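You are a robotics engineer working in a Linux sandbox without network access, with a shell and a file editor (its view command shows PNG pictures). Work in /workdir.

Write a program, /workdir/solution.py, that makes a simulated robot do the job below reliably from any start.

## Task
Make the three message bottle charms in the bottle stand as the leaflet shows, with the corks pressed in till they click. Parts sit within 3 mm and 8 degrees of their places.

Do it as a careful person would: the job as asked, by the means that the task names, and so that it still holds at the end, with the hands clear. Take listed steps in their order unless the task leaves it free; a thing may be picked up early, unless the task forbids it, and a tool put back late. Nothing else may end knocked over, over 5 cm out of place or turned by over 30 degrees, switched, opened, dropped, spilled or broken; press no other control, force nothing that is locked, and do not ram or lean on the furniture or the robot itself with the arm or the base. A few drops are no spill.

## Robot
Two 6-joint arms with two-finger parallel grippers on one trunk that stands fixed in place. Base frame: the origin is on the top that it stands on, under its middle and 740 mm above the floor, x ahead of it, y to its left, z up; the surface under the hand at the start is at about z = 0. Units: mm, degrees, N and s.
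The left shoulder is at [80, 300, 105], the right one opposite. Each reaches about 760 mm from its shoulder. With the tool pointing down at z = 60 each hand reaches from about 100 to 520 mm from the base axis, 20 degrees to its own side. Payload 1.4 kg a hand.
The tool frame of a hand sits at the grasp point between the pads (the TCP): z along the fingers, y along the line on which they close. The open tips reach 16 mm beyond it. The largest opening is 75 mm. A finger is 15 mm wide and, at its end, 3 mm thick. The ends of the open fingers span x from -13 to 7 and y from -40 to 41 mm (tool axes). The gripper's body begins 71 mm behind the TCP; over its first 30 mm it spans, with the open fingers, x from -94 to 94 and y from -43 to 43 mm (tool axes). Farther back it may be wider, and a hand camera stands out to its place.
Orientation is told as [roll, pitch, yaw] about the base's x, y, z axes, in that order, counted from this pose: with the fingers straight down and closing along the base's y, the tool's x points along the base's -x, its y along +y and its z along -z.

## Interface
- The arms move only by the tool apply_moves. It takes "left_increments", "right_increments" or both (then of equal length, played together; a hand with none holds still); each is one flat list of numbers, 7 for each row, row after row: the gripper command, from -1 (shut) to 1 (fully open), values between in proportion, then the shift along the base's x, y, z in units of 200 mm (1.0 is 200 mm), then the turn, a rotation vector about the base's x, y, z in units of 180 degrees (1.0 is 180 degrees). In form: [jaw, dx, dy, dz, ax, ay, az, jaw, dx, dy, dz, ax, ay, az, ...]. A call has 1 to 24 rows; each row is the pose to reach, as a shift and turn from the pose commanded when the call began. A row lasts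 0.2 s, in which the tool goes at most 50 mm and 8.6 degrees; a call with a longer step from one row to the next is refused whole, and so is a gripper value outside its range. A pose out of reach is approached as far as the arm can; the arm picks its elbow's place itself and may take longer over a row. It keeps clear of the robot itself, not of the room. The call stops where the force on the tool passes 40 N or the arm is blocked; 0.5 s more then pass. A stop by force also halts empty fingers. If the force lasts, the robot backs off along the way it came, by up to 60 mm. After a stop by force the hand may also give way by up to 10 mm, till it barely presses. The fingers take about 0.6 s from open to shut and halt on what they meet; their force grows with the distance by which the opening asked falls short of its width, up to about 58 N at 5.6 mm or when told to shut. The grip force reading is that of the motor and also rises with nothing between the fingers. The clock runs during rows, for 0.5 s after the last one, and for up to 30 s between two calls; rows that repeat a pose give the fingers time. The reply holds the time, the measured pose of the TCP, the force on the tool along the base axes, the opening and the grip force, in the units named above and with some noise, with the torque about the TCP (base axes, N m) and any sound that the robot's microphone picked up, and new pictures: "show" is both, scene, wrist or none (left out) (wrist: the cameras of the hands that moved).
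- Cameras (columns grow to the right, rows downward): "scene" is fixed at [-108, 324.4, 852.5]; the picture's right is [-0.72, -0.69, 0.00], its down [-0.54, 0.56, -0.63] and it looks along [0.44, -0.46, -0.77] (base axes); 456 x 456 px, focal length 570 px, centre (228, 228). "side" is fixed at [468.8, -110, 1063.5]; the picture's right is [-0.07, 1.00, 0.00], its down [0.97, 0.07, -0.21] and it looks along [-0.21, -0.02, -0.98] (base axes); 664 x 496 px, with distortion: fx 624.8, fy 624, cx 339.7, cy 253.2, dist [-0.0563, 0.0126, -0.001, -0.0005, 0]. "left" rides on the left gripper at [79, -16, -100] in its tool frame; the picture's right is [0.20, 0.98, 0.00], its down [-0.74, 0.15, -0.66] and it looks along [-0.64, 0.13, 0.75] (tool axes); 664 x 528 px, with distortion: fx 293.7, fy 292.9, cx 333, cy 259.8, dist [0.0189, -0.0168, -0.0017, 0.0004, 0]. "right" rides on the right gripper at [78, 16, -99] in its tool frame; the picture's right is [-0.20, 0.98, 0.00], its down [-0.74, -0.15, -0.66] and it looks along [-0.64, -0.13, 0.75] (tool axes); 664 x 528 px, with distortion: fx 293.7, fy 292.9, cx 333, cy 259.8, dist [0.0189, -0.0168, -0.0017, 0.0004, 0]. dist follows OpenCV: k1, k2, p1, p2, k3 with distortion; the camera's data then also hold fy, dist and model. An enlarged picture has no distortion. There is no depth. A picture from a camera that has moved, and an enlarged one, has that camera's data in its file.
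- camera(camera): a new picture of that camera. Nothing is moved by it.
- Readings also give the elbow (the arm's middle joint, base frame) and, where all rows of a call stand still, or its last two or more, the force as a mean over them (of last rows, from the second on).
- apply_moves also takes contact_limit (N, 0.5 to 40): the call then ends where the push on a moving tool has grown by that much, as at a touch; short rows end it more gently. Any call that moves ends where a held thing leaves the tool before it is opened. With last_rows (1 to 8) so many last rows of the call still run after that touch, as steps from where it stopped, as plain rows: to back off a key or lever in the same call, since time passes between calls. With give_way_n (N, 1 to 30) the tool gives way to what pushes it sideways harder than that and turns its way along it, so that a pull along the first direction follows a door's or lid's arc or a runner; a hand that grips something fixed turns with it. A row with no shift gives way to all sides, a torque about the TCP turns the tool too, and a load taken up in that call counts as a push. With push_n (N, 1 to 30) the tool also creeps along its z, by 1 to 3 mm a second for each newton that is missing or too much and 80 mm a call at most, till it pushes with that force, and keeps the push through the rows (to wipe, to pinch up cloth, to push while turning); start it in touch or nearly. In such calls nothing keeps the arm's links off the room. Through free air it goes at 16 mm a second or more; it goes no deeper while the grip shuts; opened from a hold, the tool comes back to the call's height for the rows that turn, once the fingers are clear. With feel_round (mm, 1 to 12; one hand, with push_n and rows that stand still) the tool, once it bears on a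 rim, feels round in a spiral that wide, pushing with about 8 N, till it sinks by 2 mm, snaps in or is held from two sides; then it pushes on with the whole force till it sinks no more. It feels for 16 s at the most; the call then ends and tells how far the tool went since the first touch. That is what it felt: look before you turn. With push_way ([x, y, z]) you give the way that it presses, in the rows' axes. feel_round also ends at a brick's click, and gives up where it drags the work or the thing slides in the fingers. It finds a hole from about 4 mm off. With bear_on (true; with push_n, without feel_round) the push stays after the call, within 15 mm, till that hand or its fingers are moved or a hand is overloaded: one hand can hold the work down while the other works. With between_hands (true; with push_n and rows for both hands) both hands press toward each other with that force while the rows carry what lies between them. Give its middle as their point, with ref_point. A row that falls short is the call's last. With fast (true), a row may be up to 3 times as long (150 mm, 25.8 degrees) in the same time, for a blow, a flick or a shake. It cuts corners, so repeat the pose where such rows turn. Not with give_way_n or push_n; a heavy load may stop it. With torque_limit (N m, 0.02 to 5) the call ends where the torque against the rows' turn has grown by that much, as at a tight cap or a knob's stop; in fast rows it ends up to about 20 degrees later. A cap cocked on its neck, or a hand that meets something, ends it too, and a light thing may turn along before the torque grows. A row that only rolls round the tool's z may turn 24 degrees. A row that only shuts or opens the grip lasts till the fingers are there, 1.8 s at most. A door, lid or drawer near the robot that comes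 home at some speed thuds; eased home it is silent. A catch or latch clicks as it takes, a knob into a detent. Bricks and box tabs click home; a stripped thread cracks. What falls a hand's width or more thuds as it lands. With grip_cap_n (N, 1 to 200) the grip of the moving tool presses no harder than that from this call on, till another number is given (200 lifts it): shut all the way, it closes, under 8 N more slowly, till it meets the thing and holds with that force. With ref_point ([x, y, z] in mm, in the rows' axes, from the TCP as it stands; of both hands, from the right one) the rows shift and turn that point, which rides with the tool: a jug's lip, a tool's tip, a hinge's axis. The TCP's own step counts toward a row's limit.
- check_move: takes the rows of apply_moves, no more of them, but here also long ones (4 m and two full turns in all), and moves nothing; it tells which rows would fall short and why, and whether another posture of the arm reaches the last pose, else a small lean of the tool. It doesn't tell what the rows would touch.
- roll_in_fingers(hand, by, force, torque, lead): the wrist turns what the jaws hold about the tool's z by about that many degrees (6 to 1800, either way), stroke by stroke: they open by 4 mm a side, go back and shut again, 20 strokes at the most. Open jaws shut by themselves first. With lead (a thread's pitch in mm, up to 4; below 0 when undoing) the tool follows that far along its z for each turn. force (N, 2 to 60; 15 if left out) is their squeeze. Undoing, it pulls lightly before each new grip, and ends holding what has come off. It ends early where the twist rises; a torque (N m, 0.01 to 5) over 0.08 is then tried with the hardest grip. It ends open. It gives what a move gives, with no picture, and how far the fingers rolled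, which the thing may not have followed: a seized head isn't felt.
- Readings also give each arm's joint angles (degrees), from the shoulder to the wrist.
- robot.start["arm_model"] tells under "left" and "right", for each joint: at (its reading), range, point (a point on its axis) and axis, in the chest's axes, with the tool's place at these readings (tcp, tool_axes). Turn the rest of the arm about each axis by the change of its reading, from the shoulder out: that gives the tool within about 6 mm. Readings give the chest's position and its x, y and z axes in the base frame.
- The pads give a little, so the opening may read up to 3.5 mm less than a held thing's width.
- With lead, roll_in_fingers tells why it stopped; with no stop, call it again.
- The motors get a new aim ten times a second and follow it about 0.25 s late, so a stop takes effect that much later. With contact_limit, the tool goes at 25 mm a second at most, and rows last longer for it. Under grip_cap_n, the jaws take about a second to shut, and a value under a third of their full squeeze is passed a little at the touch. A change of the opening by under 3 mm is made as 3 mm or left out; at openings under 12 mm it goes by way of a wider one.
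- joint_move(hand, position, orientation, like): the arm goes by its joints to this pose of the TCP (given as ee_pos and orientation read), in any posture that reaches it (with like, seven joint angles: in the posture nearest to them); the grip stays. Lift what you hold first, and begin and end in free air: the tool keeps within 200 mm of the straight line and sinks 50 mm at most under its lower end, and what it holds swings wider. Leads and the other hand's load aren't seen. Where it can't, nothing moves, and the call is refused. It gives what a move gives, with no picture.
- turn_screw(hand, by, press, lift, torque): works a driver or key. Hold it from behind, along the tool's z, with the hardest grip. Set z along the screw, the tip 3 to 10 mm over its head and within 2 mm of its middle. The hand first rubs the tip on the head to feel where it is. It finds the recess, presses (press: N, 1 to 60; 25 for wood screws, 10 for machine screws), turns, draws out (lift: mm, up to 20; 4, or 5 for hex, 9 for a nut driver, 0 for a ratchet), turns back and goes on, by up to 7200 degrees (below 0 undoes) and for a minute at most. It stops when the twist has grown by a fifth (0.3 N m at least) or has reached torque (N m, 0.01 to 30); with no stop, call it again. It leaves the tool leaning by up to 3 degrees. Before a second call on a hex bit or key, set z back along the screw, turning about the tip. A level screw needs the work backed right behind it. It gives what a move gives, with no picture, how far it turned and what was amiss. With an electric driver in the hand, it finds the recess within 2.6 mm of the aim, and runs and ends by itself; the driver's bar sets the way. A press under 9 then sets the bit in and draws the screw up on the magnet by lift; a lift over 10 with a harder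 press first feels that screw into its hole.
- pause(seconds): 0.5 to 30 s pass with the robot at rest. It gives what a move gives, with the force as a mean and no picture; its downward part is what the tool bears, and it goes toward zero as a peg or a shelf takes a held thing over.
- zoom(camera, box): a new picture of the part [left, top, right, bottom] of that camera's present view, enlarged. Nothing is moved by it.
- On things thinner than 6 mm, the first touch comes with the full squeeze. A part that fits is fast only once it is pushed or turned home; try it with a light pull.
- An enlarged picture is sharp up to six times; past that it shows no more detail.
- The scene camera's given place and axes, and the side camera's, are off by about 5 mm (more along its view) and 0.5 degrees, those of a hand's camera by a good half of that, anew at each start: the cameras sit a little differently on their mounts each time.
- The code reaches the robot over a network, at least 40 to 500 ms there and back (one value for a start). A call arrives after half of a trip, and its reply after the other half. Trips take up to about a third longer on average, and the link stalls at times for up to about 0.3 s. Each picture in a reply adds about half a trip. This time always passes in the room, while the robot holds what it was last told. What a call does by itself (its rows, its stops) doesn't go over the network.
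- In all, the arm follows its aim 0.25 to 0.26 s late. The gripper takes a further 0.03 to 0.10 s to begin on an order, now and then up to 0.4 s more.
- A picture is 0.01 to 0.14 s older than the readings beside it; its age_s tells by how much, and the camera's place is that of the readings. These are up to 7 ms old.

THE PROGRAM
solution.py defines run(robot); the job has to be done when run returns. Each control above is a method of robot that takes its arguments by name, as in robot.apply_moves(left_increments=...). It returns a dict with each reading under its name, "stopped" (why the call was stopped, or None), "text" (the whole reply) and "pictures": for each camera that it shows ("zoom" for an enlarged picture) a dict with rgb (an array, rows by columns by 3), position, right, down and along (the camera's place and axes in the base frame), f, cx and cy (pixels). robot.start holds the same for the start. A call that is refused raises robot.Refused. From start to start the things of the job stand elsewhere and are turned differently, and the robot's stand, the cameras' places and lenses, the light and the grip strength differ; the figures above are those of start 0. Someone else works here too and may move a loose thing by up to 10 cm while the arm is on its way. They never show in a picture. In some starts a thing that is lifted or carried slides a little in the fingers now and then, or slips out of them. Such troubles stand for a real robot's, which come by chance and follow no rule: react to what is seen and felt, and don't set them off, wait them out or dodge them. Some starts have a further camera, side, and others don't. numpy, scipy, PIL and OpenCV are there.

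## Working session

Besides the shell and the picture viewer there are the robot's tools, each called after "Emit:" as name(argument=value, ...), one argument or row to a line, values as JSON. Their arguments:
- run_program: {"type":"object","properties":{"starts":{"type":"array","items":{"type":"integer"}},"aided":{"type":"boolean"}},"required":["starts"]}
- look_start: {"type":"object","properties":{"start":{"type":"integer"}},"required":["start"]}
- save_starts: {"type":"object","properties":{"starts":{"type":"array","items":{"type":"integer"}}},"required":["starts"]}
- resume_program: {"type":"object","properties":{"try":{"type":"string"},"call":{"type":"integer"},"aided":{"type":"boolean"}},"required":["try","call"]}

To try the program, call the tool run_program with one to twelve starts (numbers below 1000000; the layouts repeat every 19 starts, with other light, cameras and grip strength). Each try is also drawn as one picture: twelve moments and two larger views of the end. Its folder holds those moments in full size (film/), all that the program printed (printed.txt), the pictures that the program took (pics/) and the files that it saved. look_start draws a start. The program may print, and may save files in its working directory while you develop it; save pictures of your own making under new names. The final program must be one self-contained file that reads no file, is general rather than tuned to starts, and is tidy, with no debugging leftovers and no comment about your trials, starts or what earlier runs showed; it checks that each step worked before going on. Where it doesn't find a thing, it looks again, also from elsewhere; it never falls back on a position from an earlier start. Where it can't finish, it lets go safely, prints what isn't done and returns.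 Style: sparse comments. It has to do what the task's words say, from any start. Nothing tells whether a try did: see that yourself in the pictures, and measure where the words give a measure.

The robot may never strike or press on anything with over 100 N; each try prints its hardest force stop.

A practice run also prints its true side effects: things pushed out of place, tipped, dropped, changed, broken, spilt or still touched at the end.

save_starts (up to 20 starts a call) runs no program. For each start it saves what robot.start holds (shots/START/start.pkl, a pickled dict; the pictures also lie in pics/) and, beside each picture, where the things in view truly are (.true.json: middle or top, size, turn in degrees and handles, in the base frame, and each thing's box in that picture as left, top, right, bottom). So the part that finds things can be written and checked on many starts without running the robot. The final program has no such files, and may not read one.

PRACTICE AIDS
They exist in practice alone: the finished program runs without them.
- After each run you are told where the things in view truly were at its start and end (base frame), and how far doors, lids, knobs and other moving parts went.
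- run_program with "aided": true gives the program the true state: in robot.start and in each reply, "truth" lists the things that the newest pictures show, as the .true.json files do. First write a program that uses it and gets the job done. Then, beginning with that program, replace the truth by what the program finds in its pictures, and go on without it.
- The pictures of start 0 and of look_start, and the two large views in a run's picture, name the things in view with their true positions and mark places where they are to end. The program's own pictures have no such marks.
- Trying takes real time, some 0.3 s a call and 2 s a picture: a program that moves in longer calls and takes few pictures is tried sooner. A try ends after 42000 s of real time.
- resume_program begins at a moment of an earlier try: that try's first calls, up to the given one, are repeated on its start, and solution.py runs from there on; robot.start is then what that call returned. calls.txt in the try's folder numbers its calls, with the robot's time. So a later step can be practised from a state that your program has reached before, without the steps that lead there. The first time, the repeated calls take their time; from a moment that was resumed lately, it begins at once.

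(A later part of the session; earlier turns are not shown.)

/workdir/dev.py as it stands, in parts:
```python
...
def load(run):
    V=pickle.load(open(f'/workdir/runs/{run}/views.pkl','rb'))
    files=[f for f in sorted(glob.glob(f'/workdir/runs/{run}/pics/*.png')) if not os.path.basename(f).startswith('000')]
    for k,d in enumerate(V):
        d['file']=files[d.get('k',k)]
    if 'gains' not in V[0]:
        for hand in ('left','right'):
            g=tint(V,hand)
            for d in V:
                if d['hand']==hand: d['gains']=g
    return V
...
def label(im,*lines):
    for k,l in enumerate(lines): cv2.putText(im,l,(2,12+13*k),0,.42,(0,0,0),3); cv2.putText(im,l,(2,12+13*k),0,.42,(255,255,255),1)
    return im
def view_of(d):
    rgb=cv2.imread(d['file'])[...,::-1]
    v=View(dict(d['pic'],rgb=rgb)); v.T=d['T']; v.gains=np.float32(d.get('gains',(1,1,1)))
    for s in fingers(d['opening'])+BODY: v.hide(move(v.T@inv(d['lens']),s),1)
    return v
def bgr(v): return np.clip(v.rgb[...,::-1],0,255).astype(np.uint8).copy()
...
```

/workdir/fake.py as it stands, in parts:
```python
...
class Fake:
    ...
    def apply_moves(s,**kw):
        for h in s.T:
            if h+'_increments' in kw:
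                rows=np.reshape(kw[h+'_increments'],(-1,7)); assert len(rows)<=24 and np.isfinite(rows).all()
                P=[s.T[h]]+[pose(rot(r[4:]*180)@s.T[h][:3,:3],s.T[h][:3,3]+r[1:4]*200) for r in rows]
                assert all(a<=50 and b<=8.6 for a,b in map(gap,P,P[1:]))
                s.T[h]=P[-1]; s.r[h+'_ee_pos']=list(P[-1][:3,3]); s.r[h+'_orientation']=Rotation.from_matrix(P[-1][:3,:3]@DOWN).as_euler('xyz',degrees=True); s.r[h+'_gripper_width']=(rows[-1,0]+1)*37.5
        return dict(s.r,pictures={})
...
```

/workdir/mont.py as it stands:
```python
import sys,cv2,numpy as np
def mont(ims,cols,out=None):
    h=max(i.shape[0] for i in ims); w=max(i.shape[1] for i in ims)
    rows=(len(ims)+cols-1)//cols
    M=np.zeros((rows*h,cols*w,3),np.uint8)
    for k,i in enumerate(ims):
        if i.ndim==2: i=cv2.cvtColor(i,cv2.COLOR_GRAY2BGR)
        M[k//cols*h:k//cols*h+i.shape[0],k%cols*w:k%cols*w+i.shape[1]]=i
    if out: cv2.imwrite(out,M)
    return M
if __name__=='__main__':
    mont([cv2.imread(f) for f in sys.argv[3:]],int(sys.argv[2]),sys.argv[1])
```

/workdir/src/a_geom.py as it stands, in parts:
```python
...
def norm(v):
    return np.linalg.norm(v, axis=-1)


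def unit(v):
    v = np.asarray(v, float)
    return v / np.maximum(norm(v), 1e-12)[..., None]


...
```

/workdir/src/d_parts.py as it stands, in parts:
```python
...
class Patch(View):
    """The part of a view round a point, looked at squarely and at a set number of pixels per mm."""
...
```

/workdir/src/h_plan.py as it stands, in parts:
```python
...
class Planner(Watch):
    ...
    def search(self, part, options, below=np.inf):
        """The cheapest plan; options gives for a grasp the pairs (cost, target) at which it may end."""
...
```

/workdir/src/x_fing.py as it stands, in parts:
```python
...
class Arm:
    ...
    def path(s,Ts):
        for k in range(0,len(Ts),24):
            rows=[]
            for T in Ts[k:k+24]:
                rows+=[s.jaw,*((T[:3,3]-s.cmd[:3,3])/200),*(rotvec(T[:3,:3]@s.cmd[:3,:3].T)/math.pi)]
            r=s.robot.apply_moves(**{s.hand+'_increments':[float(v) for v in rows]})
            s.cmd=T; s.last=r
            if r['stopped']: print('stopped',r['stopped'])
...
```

Emit:
resume_program(
  try="015_start23",
  call=197,
)

```text
start 23: the program ran to its end; ended at 312 s after 8 calls; force stops 0; side effects: vial cork is still touched; vial is still touched; picture: runs/016_start23/film.png
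truly, at the start (base frame, mm): charm bottle middle [366.0, 124.0, 37.0], turned -101.0 degrees; pink glass pearl middle [349.0, -505.0, 15.0], turned -120.0 degrees; blue paper scroll middle [340.0, -400.0, 23.0], turned 4.0 degrees; charm bottle middle [313.0, 160.0, 37.0], turned 76.0 degrees; yellow glass pearl middle [450.0, -580.0, 15.0], turned -68.0 degrees; green paper scroll middle [323.0, -571.0, 23.0], turned 61.0 degrees; charm bottle middle [294.0, -38.0, 37.0], turned 78.0 degrees; teal glass pearl middle [467.0, -378.0, 15.0], turned 174.0 degrees; red paper scroll middle [361.0, -360.0, 23.0], turned -134.0 degrees; cork stopper middle [347.0, 32.0, 18.0], turned -150.0 degrees; cork stopper middle [470.0, 86.0, 18.0], turned -86.0 degrees; cork stopper middle [475.0, -8.0, 18.0], turned -70.0 degrees; floral fabric middle [387.0, 330.0, 24.0], its own corners [[320.0, 420.0, 5.0], [261.0, 324.0, 0.0], [400.0, 241.0, 26.0], [510.0, 243.0, 1.0]], 23% lying open; bottle stand middle [317.0, -197.0, 11.0], turned -90.0 degrees; black glass pearl middle [310.0, -445.0, 18.0], turned -99.0 degrees; scroll board middle [356.0, -477.0, 9.0], turned -99.0 degrees
truly, at the end (base frame, mm): charm bottle middle [366.0, 124.0, 37.0], turned -101.0 degrees; pink glass pearl middle [349.0, -505.0, 15.0], turned -120.0 degrees; blue paper scroll middle [340.0, -400.0, 23.0], turned 4.0 degrees; charm bottle middle [313.0, 160.0, 37.0], turned 76.0 degrees; yellow glass pearl middle [316.0, -198.0, 21.0], turned -124.0 degrees; green paper scroll middle [315.0, -197.0, 43.0], turned 125.0 degrees; charm bottle middle [317.0, -197.0, 41.0], turned -34.0 degrees; teal glass pearl middle [467.0, -378.0, 15.0], turned 174.0 degrees; red paper scroll middle [361.0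, -360.0, 23.0], turned -134.0 degrees; cork stopper middle [316.0, -197.0, 75.0], turned 90.0 degrees; cork stopper middle [470.0, 86.0, 18.0], turned -86.0 degrees; cork stopper middle [475.0, -8.0, 18.0], turned -70.0 degrees; bottle stand middle [317.0, -197.0, 11.0], turned -90.0 degrees; black glass pearl middle [310.0, -445.0, 18.0], turned -99.0 degrees; bottle board middle [357.0, 58.0, 10.0], turned -90.0 degrees; scroll board middle [356.0, -477.0, 9.0], turned -99.0 degrees
, -0.01] | right_gripper_width: 18.2 | right_grasp_force: 57.9
clock: 300.5 | right_ee_pos: [317.1, -194.0, 89.4] | right_orientation: [-2.2, -3.0, 59.6] | right_ft_force: [3.0, 1.6, 9.2] | right_mean force: [2.82, 1.7, 8.46] | right_still pressing with: 8 | right_wrist_torque: [-0.01, 0.08, -0.03] | right_gripper_width: 18.2 | right_grasp_force: 58.0 | right joints allow a turn about the tool's z of: [160.0, -80.0]
clock: 302.8 | right_ee_pos: [315.9, -194.1, 87.6] | right_orientation: [-2.5, -3.5, 59.7] | right_ft_force: [1.6, 1.8, 14.9] | right_mean force: [1.45, 1.04, 13.85] | right_still pressing with: 14 | right_wrist_torque: [0.01, 0.21, 0.02] | right_gripper_width: 18.2 | right_grasp_force: 58.5 | right joints allow a turn about the tool's z of: [160.0, -80.0] | heard: snap
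clock: 305.1 | right_ee_pos: [315.5, -194.1, 87.2] | right_orientation: [-2.8, -3.8, 59.7] | right_ft_force: [1.6, 0.8, 19.7] | right_mean force: [0.83, 1.35, 19.44] | right_still pressing with: 20 | right_wrist_torque: [-0.09, 0.32, 0.02] | right_gripper_width: 18.2 | right_grasp_force: 58.0 | right joints allow a turn about the tool's z of: [160.0, -80.0]
clock: 307.4 | right_ee_pos: [316.1, -194.5, 86.5] | right_orientation: [-3.3, -4.3, 59.7] | right_ft_force: [-1.4, 0.1, 25.4] | right_mean force: [-0.86, 0.94, 24.23] | right_still pressing with: 25 | right_wrist_torque: [-0.02, 0.44, -0.01] | right_gripper_width: 18.2 | right_grasp_force: 58.0 | right joints allow a turn about the tool's z of: [160.0, -80.0]
clock: 309.7 | right_ee_pos: [314.8, -193.9, 81.5] | right_orientation: [-3.3, -4.1, 59.8] | right_ft_force: [-1.6, 1.3, 30.6] | right_mean force: [-1.72, 0.98, 28.49] | right_still pressing with: 30 | right_wrist_torque: [0.05, 0.36, 0.02] | right_gripper_width: 18.2 | right_grasp_force: 57.9 | right joints allow a turn about the tool's z of: [160.0, -80.0]
clock: 310.9 | right_ee_pos: [314.8, -194.0, 81.4] | right_orientation: [-3.3, -4.1, 59.8] | right_ft_force: [-1.8, 1.3, 29.3] | right_mean force: [-2.58, 1.23, 30.13] | right_still pressing with: 30 | right_wrist_torque: [0.0, 0.39, 0.03] | right_gripper_width: 18.2 | right_grasp_force: 57.8
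clock: 312.4 | right_ee_pos: [314.8, -193.9, 81.4] | right_orientation: [-3.3, -4.1, 59.8] | right_ft_force: [-2.2, 0.6, 29.7] | right_mean force: [-2.54, 1.21, 29.65] | right_wrist_torque: [-0.01, 0.41, 0.0] | right_gripper_width: 18.2 | right_grasp_force: 57.9 | right joints allow a turn about the tool's z of: [160.0, -80.0]
```

```bash
cd /workdir
for s in 19 23 24 25 26; do grep -B9 "DONE" runs/014_start$s/log.txt | grep -v "look\|--\|seated" | grep -B2 -A4 "jaw" | cut -c1-130 | sed "s/^/$s /" | grep -v "^.. --"; done | head -90
python3 - <<'E'
p='/workdir/dev.py'; s=open(p).read()
s=s.replace("    for k,d in enumerate(V):\n        d['file']","    if not glob.glob(f'/workdir/runs/{run}/pics/000*'): files=files[1:]\n    for k,d in enumerate(V):\n        d['file']")
open(p,'w').write(s)
E
cat > t26.py <<'E'
from dev import *
import re
rows=collections.defaultdict(list)
for run in sorted(sum([glob.glob(f'runs/{a}*') for a in sys.argv[1:]],[])):
    if not os.path.exists(run+'/fits.pkl'): continue
    V=load(os.path.basename(run)); F=pickle.load(open(run+'/fits.pkl','rb')); L=open(run+'/log.txt').read()
    for i,f in enumerate(F):
        if f['tag'] not in('seen','follow','gauge'): continue
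        m=re.search(r' f%d .*err \[(.*?)\]'%i,L)
        if not m: continue
        e=np.array(m.group(1).split(),float)
        if norm(e)>8: continue
        eye=V[f['view']]['T'][:3,3]; d=norm(eye-f['T'][:3,3]); ray=unit(eye-f['T'][:3,3])
        rows[f['kind'],f['tag'],'far' if d>250 else 'near'].append((d,e[2]/ray[2],e@ray))
for k in sorted(rows):
    a=np.array(rows[k]); print(k,len(a),'dist %.0f  depth err %.2f +- %.2f (%.2f%%)  along ray %.2f'%(a[:,0].mean(),np.median(a[:,1]),a[:,1].std(),100*np.median(a[:,1]/a[:,0]),np.median(a[:,2])))
E
python3 t26.py 012 013 014 015
```

```text
19 [133 306s]   line left left [ 0.09 -0.98  1.3 ] 0.73 F [ 1.7 -1.4  0.3] w 19.4
19 [134 309s]   line left left [ 0.24 -1.25  8.27] 0.59 F [ 2.5 -5.3  3.9] w 19.4
19 [135 310s]   jaw 27.5 {} 27.4 0.1
19 [136 311s]   line left left [-1.66 -1.31  1.15] 0.52 F [-1.2  2.9 -1. ] w 27.4
19 [138 313s] NOFOLLOW f37 bottle [ 310.3 -196.9   49.2] [ 0.01 -0.    1.  ]  err [-0.  -1.   8.2] tilt 1/0
19 [138 313s] DONE bottle 1
19 [162 353s] gauge f42 green scroll [ 311.1 -197.2  106. ] [-0.01 -0.    1.  ] q0.62 at [ 0.8  0.1 17. ] ax [-0.17  0.   -0.99] err 
19 [164 355s]   line right left [-0.47  0.78 -0.47] 0.65 F [0.9 0.4 0.7] w 11.0
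19 [165 358s]   line right left [-0.69  0.18  1.84] 0.64 F [0.  1.1 2.2] w 11.0
19 [166 359s]   jaw 20 {} 19.8 0.0
19 [167 361s]   line right left [-2.26  0.37 -0.42] 0.32 F [ 0.7 -0.2  0.4] w 19.8
19 [169 362s] NOFOLLOW f43 green scroll [ 310.3 -196.9   51.2] [ 0.01 -0.    1.  ]  err [ 0.1 -0.8 21.2] tilt 1/0
19 [169 362s] DONE scroll 1
19 [222 457s]   line right left [ 0.73 -0.11  1.42] 0.48 F [0.7 0.5 0.7] w 33.4
19 [224 459s]   line right left [-0.02 -1.   -0.32] 0.37 F [ 0.6 -1.1  0.4] w 33.4
19 [225 459s]   line right left [0.34 0.22 0.24] 0.44 F [-0.3 -0.6  0.4] w 33.4
19 [226 462s]   jaw 0 {'grip_cap_n': 25} 18.2 22.2
19 [227 464s]   line right left [ 0.57 -0.71 -3.17] 0.45 F [-0.6  0.1 -1.9] w 18.2
19 [227 464s] TROUBLE the cork sits badly in the fingers
19 [227 464s] Traceback (most recent call last):
19   File "solution.py", line 2059, in run
23 [83 208s]   line right left [ 0.37 -0.41  0.53] 0.42 F [-0.5 -0.3  0.4] w 19.5
23 [84 211s]   line right left [ 0.12 -0.54  0.7 ] 0.34 F [ 0.2 -0.3  0.5] w 19.5
23 [85 212s]   jaw 27.5 {} 27.4 0.1
23 [86 213s]   line right left [ 0.09  0.07 -1.61] 0.30 F [-0.5  0.1 -1. ] w 27.4
23 [88 215s] follow f29 bottle [ 309.1 -197.9   42.1] [0. 0. 1.]  err [-0.1 -0.4  1.1] tilt 0/0
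23 [88 215s] DONE bottle 1
23 [108 246s] gauge f33 yellow pearl [ 309.7 -197.7   85. ] [-0. -0.  1.] q0.52 at [ 0.2  0.4 14.4] ax [ 0. -0. -1.] err [ 0.5  0.8 -
23 [110 249s]   line right left [-0.3  0.3  0.1] 0.41 F [0.5 0.  1.2] w 11.9
23 [111 251s]   line right left [ 0.1   0.27 -0.01] 0.50 F [-0.2 -0.4  1.4] w 11.9
23 [112 252s]   jaw 21.0 {} 20.8 0.0
23 [113 254s]   line right left [-0.55 -0.06 -1.51] 0.61 F [-0.2 -0.8 -1.4] w 20.8
23 [115 256s] NOFOLLOW f34 yellow pearl [ 309.8 -197.7   21.6] [0. 0. 1.]  err [ 0.6  0.8 -0.4] tilt 0/2
23 [115 256s] DONE pearl 1
23 [135 291s] gauge f38 green scroll [ 310.3 -197.4   98.8] [ 0. -0.  1.] q0.71 at [ 0.9  0.4 16.7] ax [-0.17  0.   -0.99] err [0.2 0
23 [137 294s]   line right left [ 0.37 -0.12  0.38] 0.17 F [ 1.1 -0.6  0.1] w 10.9
23 [138 296s]   line right left [-0.18  0.42 -0.15] 0.15 F [1.  0.1 0.2] w 10.9
23 [139 297s]   jaw 20 {} 19.8 0.1
23 [140 299s]   line right left [ 0.08  0.48 -0.7 ] 0.10 F [ 0.9 -0.7 -0.7] w 19.8
23 [142 300s] NOFOLLOW f39 green scroll [ 309.8 -197.7   43.1] [0. 0. 1.]  err [-0.3 -0.2  0.1] tilt 0/2
23 [142 300s] DONE scroll 1
23 [171 350s]   line right left [-0.09  0.54  1.67] 0.42 F [-0.2  0.3  1.2] w 33.3
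23 [173 352s]   line right left [-0.34  0.14 -0.32] 0.22 F [-0.2  0.6  0.7] w 33.3
23 [174 353s]   line right left [0.57 0.47 0.48] 0.33 F [0.7 1.4 0.5] w 33.3
23 [175 354s]   jaw 0 {'grip_cap_n': 25} 18.5 21.8
23 [176 357s]   line right left [-0.02 -0.14 -1.5 ] 0.20 F [0.2 0.1 0.3] w 18.5
23 [176 357s] TROUBLE the cork sits badly in the fingers
23 [176 357s] Traceback (most recent call last):
23   File "solution.py", line 2059, in run
24 [92 243s]   line right left [-0.13  0.41  0.14] 0.44 F [2.8 0.7 1.5] w 18.8
24 [93 247s]   line right left [-0.39 -0.36  1.52] 0.53 F [ 0.9 -0.1  0.7] w 18.8
24 [94 248s]   jaw 27.5 {} 27.8 0.0
24 [95 250s]   line right left [-3.77  0.56 -0.5 ] 0.21 F [ 0.1 -0.4 -0.1] w 27.8
24 [97 252s] follow f23 bottle [ 209.  -298.5   42.6] [ 0.01 -0.    1.  ]  err [-0.5  0.   1.6] tilt 0/0
24 [97 252s] DONE bottle 1
24 [117 288s] gauge f27 yellow pearl [ 210.9 -297.7   87. ] [-0.  0.  1.] q0.46 at [-1.8 -0.1 11.9] ax [-0.  0. -1.] err [ 0.5 -0.1  
24 [119 290s]   line right left [1.1  0.8  0.44] 0.40 F [ 2.5 -0.5  2.7] w 12.0
24 [120 292s]   line right left [-0.46  0.22 -0.63] 0.25 F [1.3 0.4 0.3] w 12.0
24 [121 293s]   jaw 21.0 {} 21.0 0.1
24 [122 295s]   line right left [ 0.14  1.61 -1.37] 0.14 F [ 0.  -0.3 -0.7] w 21.0
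24 [124 297s] NOFOLLOW f28 yellow pearl [ 210.  -298.8   21.7] [0. 0. 1.]  err [ 1.6 -0.2 -0.3] tilt 0/9
24 [124 297s] DONE pearl 1
24 [144 324s] gauge f32 green scroll [ 209.7 -298.2   97.8] [ 0.01 -0.    1.  ] q0.67 at [ 0.3 -0.1 16.4] ax [-0.18  0.   -0.98] err 
24 [146 328s]   line right left [0.53 0.42 0.66] 0.38 F [ 0.4 -0.3  1.1] w 10.9
24 [147 330s]   line right left [0.4  0.39 0.51] 0.21 F [ 0.6 -0.3  0.5] w 10.9
24 [148 332s]   jaw 20 {} 19.9 0.1
24 [149 333s]   line right left [ 1.03  0.77 -0.28] 0.14 F [-0.3 -0.8 -0.7] w 19.9
24 [151 335s] NOFOLLOW f33 green scroll [ 210.  -298.8   43.2] [0. 0. 1.]  err [-0.4 -0.2  0.2] tilt 0/3
24 [151 335s] DONE scroll 1
25 [79 209s]   line right left [-1.2   0.32  0.33] 0.45 F [ 0.4 -0.6  0.6] w 18.8
25 [80 212s]   line right left [-0.53  0.2   1.15] 0.64 F [-0.2  1.3  0.6] w 18.8
25 [81 214s]   jaw 27.5 {} 27.8 0.0
25 [82 215s]   line right left [-1.66  1.16  0.46] 0.17 F [ 0.2 -0.8 -0.6] w 27.8
25 [84 217s] follow f26 bottle [ 213.6 -197.9   42.3] [-0.  0.  1.]  err [-0.2  0.4  1.3] tilt 0/0
25 [84 217s] DONE bottle 1
25 [104 253s] gauge f30 yellow pearl [ 213.5 -198.9   87. ] [0.01 0.   1.  ] q0.49 at [-0.5  0.7 12.1] ax [ 0. -0. -1.] err [0.7 0.4 
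25 [106 256s]   line right left [-0.27  0.49  0.06] 0.40 F [ 0.1 -0.2  1.2] w 12.0
25 [107 258s]   line right left [0.45 0.77 1.17] 0.32 F [0.  0.6 0.5] w 12.0
25 [108 260s]   jaw 21.0 {} 21.0 0.1
25 [109 262s]   line right left [-1.1  -1.27 -1.81] 0.29 F [-1.2 -0.1 -0.9] w 21.0
25 [111 264s] NOFOLLOW f31 yellow pearl [ 214.1 -197.6   21.6] [-0.  0.  1.]  err [ 0.3 -0.4 -0.4] tilt 0/3
25 [111 264s] DONE pearl 1
25 [131 297s] gauge f35 green scroll [ 214.  -198.2   99.3] [-0. -0.  1.] q0.67 at [-0.5  0.6 15.6] ax [-0.17  0.   -0.99] err [0.1 0
25 [133 300s]   line right left [-0.16 -0.09 -0.64] 0.38 F [ 0.6 -0.7  0.5] w 10.9
25 [134 303s]   line right left [1.16 0.41 1.47] 0.68 F [0.2 1.  2.1] w 10.9
25 [135 305s]   jaw 20 {} 19.9 0.2
25 [136 306s]   line right left [ 1.13 -1.67 -1.06] 0.16 F [-2.3  0.6  0. ] w 19.9
25 [138 308s] NOFOLLOW f36 green scroll [ 214.1 -197.6   43.1] [-0.  0.  1.]  err [-0.8  0.7  0.1] tilt 0/3
25 [138 308s] DONE scroll 1
26 [79 226s]   line right left [-0.29 -0.45  0.08] 0.37 F [-0.2  0.4  1. ] w 18.6
('bottle', 'follow', 'near') 12 dist 180  depth err 1.04 +- 0.32 (0.59%)  along ray 0.91
('bottle', 'gauge', 'near') 14 dist 147  depth err 0.63 +- 0.50 (0.42%)  along ray 0.31
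('bottle', 'seen', 'far') 20 dist 333  depth err 2.24 +- 2.09 (0.73%)  along ray 2.13
('bottle', 'seen', 'near') 9 dist 200  depth err 0.69 +- 1.99 (0.34%)  along ray 0.19
('cork', 'follow', 'near') 29 dist 167  depth err 0.91 +- 0.71 (0.53%)  along ray 1.01
('cork', 'gauge', 'near') 17 dist 135  depth err 1.01 +- 0.40 (0.74%)  along ray 0.43
('cork', 'seen', 'far') 23 dist 410  depth err 3.45 +- 2.74 (0.90%)  along ray 2.92
('cork', 'seen', 'near') 6 dist 201  depth err 0.17 +- 0.23 (0.09%)  along ray -0.27
('pearl', 'follow', 'near') 4 dist 174  depth err -0.76 +- 0.24 (-0.44%)  along ray -0.93
('pearl', 'gauge', 'near') 8 dist 139  depth err 0.68 +- 0.52 (0.49%)  along ray 0.07
('pearl', 'seen', 'far') 14 dist 367  depth err -3.41 +- 2.86 (-0.88%)  along ray -3.35
('pearl', 'seen', 'near') 4 dist 203  depth err -0.12 +- 1.23 (-0.06%)  along ray -0.34
('scroll', 'follow', 'near') 5 dist 176  depth err 0.00 +- 0.18 (0.00%)  along ray -0.33
('scroll', 'gauge', 'near') 10 dist 141  depth err 0.49 +- 0.50 (0.35%)  along ray 0.10
('scroll', 'seen', 'far') 25 dist 341  depth err 0.47 +- 3.06 (0.15%)  along ray -0.07
('scroll', 'seen', 'near') 5 dist 203  depth err 0.35 +- 0.63 (0.17%)  along ray 0.12
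```

```bash
cd /workdir; cat > t24.py <<'E'
from dev import *
ims=[]
for run in ('014_start23','014_start24','014_start25','014_start26','014_start19'):
    V=load(run); F=pickle.load(open(f'runs/{run}/fits.pkl','rb'))
    for f in F:
        if f['tag']=='NOFOLLOW' and f['kind']!='bottle':
            v=view_of(V[f['view']]); c=f['T'][:3,3].copy(); c[2]=40
            p=Patch(v,c,36,4.5); ims.append(label(bgr(p),run[4:],f['kind']))
mont(ims,5,'v/a.png')
E
python3 t24.py
```

```text
(no output)
```

View /workdir/v/a.png

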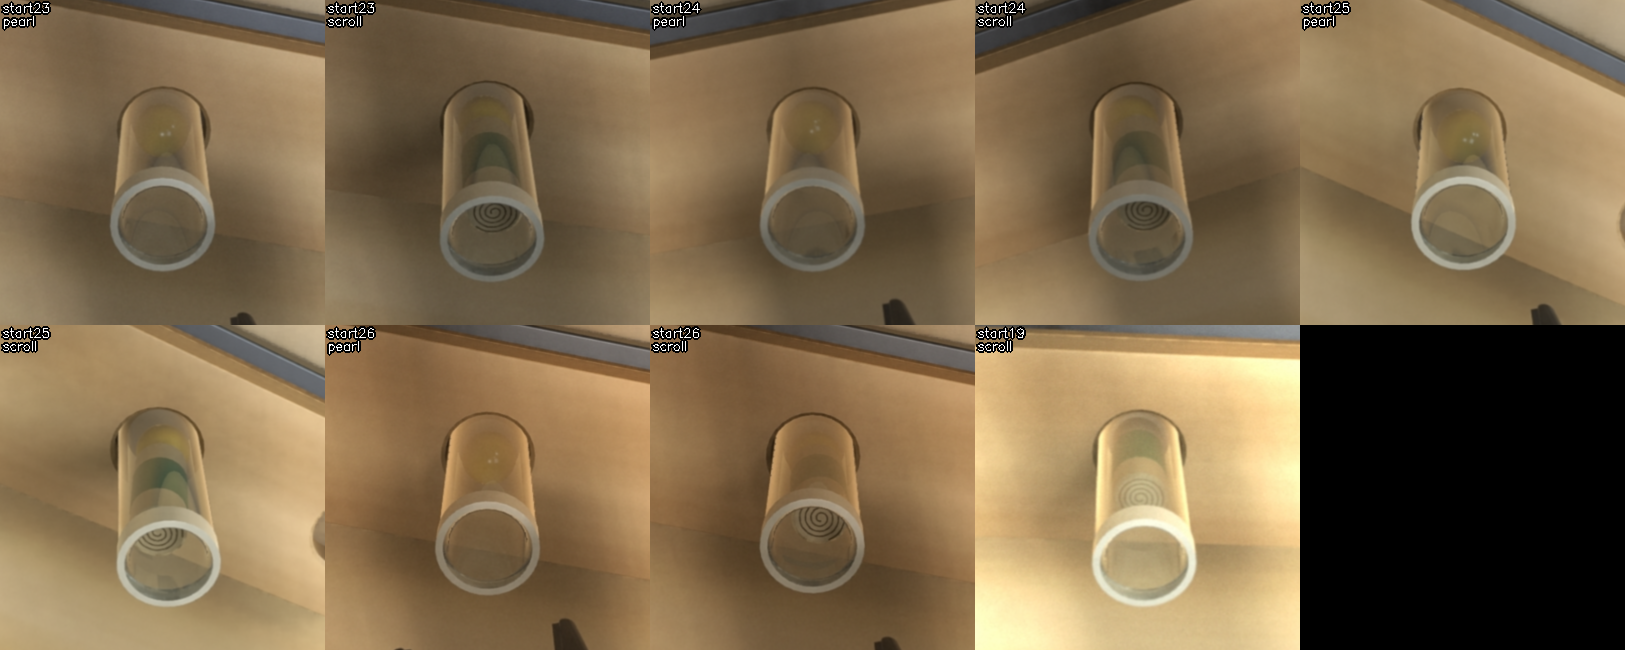

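```bash
cd /workdir; cat > solution.py <<'E'
def run(robot):
    def show(t,r):
        print(t,r['right_ee_pos'],r['right_orientation'],r['right_ft_force'],r.get('heard'),r['stopped'],[k for k in r if not k.startswith(('left','right','chest'))])
    show('p',robot.pause(seconds=0.5))
    show('9',robot.apply_moves(right_increments=[-1,0,0,0,0,0,0]*8,push_n=9))
    show('p',robot.pause(seconds=0.5))
    show('20',robot.apply_moves(right_increments=[-1,0,0,0,0,0,0]*8,push_n=20))
    show('p',robot.pause(seconds=0.5))
    show('still',robot.apply_moves(right_increments=[-1,0,0,0,0,0,0]*3))
    show('1',robot.apply_moves(right_increments=[-1,0,0,0,0,0,0]*8,push_n=1))
    show('open',robot.apply_moves(right_increments=[-0.1,0,0,0,0,0,0]*2))
    show('up20',robot.apply_moves(right_increments=[-0.1,0,0,0.1,0,0,0]*3))
E
```

```text
(no output)
```

Emit:
resume_program(
  try="015_start23",
  call=197,
)

```text
start 23: the program ran to its end; ended at 312 s after 9 calls; force stops 0; side effects: none; picture: runs/017_start23/film.png
truly, at the start (base frame, mm): charm bottle middle [366.0, 124.0, 37.0], turned -101.0 degrees; pink glass pearl middle [349.0, -505.0, 15.0], turned -120.0 degrees; blue paper scroll middle [340.0, -400.0, 23.0], turned 4.0 degrees; charm bottle middle [313.0, 160.0, 37.0], turned 76.0 degrees; yellow glass pearl middle [450.0, -580.0, 15.0], turned -68.0 degrees; green paper scroll middle [323.0, -571.0, 23.0], turned 61.0 degrees; charm bottle middle [294.0, -38.0, 37.0], turned 78.0 degrees; teal glass pearl middle [467.0, -378.0, 15.0], turned 174.0 degrees; red paper scroll middle [361.0, -360.0, 23.0], turned -134.0 degrees; cork stopper middle [347.0, 32.0, 18.0], turned -150.0 degrees; cork stopper middle [470.0, 86.0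, 18.0], turned -86.0 degrees; cork stopper middle [475.0, -8.0, 18.0], turned -70.0 degrees; floral fabric middle [387.0, 330.0, 24.0], its own corners [[320.0, 420.0, 5.0], [261.0, 324.0, 0.0], [400.0, 241.0, 26.0], [510.0, 243.0, 1.0]], 23% lying open; bottle stand middle [317.0, -197.0, 11.0], turned -90.0 degrees; black glass pearl middle [310.0, -445.0, 18.0], turned -99.0 degrees; scroll board middle [356.0, -477.0, 9.0], turned -99.0 degrees
truly, at the end (base frame, mm): charm bottle middle [366.0, 124.0, 37.0], turned -101.0 degrees; pink glass pearl middle [349.0, -505.0, 15.0], turned -120.0 degrees; blue paper scroll middle [340.0, -400.0, 23.0], turned 4.0 degrees; charm bottle middle [313.0, 160.0, 37.0], turned 76.0 degrees; yellow glass pearl middle [317.0, -197.0, 22.0], turned -123.0 degrees; green paper scroll middle [318.0, -196.0, 43.0], turned 129.0 degrees; charm bottle middle [317.0, -197.0, 41.0], turned -32.0 degrees; teal glass pearl middle [467.0, -378.0, 15.0], turned 174.0 degrees; red paper scroll middle [361.0, -360.0, 23.0], turned -134.0 degrees; cork stopper middle [317.0, -197.0, 76.0], turned 92.0 degrees; cork stopper middle [470.0, 86.0, 18.0], turned -86.0 degrees; cork stopper middle [475.0, -8.0, 18.0], turned -70.0 degrees; bottle stand middle [317.0, -197.0, 11.0], turned -90.0 degrees; black glass pearl middle [310.0, -445.0, 18.0], turned -99.0 degrees; bottle board middle [357.0, 58.0, 10.0], turned -90.0 degrees; scroll board middle [356.0, -477.0, 9.0], turned -99.0 degrees
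p [316.7, -193.0, 90.6] [-1.8, -3.1, 59.6] [0.6, 0.6, 1.1] None None ['stopped', 'text', 'clock', 'pictures']
9 [317.0, -193.9, 89.3] [-2.3, -3.2, 59.6] [2.3, 1.1, 9.8] None None ['stopped', 'text', 'clock', 'pictures']
p [317.0, -194.0, 89.3] [-2.4, -3.2, 59.6] [1.9, 1.6, 9.0] None None ['stopped', 'text', 'clock', 'pictures']
20 [315.1, -194.9, 87.2] [-2.9, -3.9, 59.7] [-1.5, -0.7, 18.1] snap None ['stopped', 'text', 'clock', 'heard', 'pictures']
p [315.2, -194.9, 87.2] [-2.9, -3.9, 59.7] [-2.1, 0.2, 19.2] None None ['stopped', 'text', 'clock', 'pictures']
still [315.2, -194.9, 87.2] [-3.0, -3.9, 59.7] [-0.9, 0.6, 17.8] None None ['stopped', 'text', 'clock', 'pictures']
1 [315.6, -194.9, 88.1] [-2.8, -3.7, 59.6] [-3.7, -2.0, 7.4] None None ['stopped', 'text', 'clock', 'pictures']
open [315.4, -195.1, 89.1] [-3.0, -3.7, 59.7] [0.5, -0.5, 0.8] None None ['stopped', 'text', 'clock', 'pictures']
up20 [316.7, -192.9, 94.9] [-1.8, -3.2, 59.6] [-0.7, 0.1, -0.8] None None ['stopped', 'text', 'clock', 'pictures']
```

```bash
cd /workdir; wc -l src/*; cat build.sh
```

```text
   179 src/a_geom.py
    93 src/b_view.py
   296 src/c_room.py
   447 src/d_parts.py
   234 src/e_arm.py
   208 src/f_cell.py
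   185 src/g_sight.py
   180 src/h_plan.py
   132 src/i_job.py
    45 src/x_collect.py
    98 src/x_dev.py
    17 src/x_exp.py
    49 src/x_fing.py
    14 src/x_fric.py
    10 src/x_res.py
    24 src/x_restore.py
  2211 total
#!/bin/bash
# usage: build.sh [extra src names]
cd /workdir; cat src/[a-w]_*.py $(for n in "$@"; do echo src/$n.py; done) > solution.py; python3 -m py_compile solution.py
```

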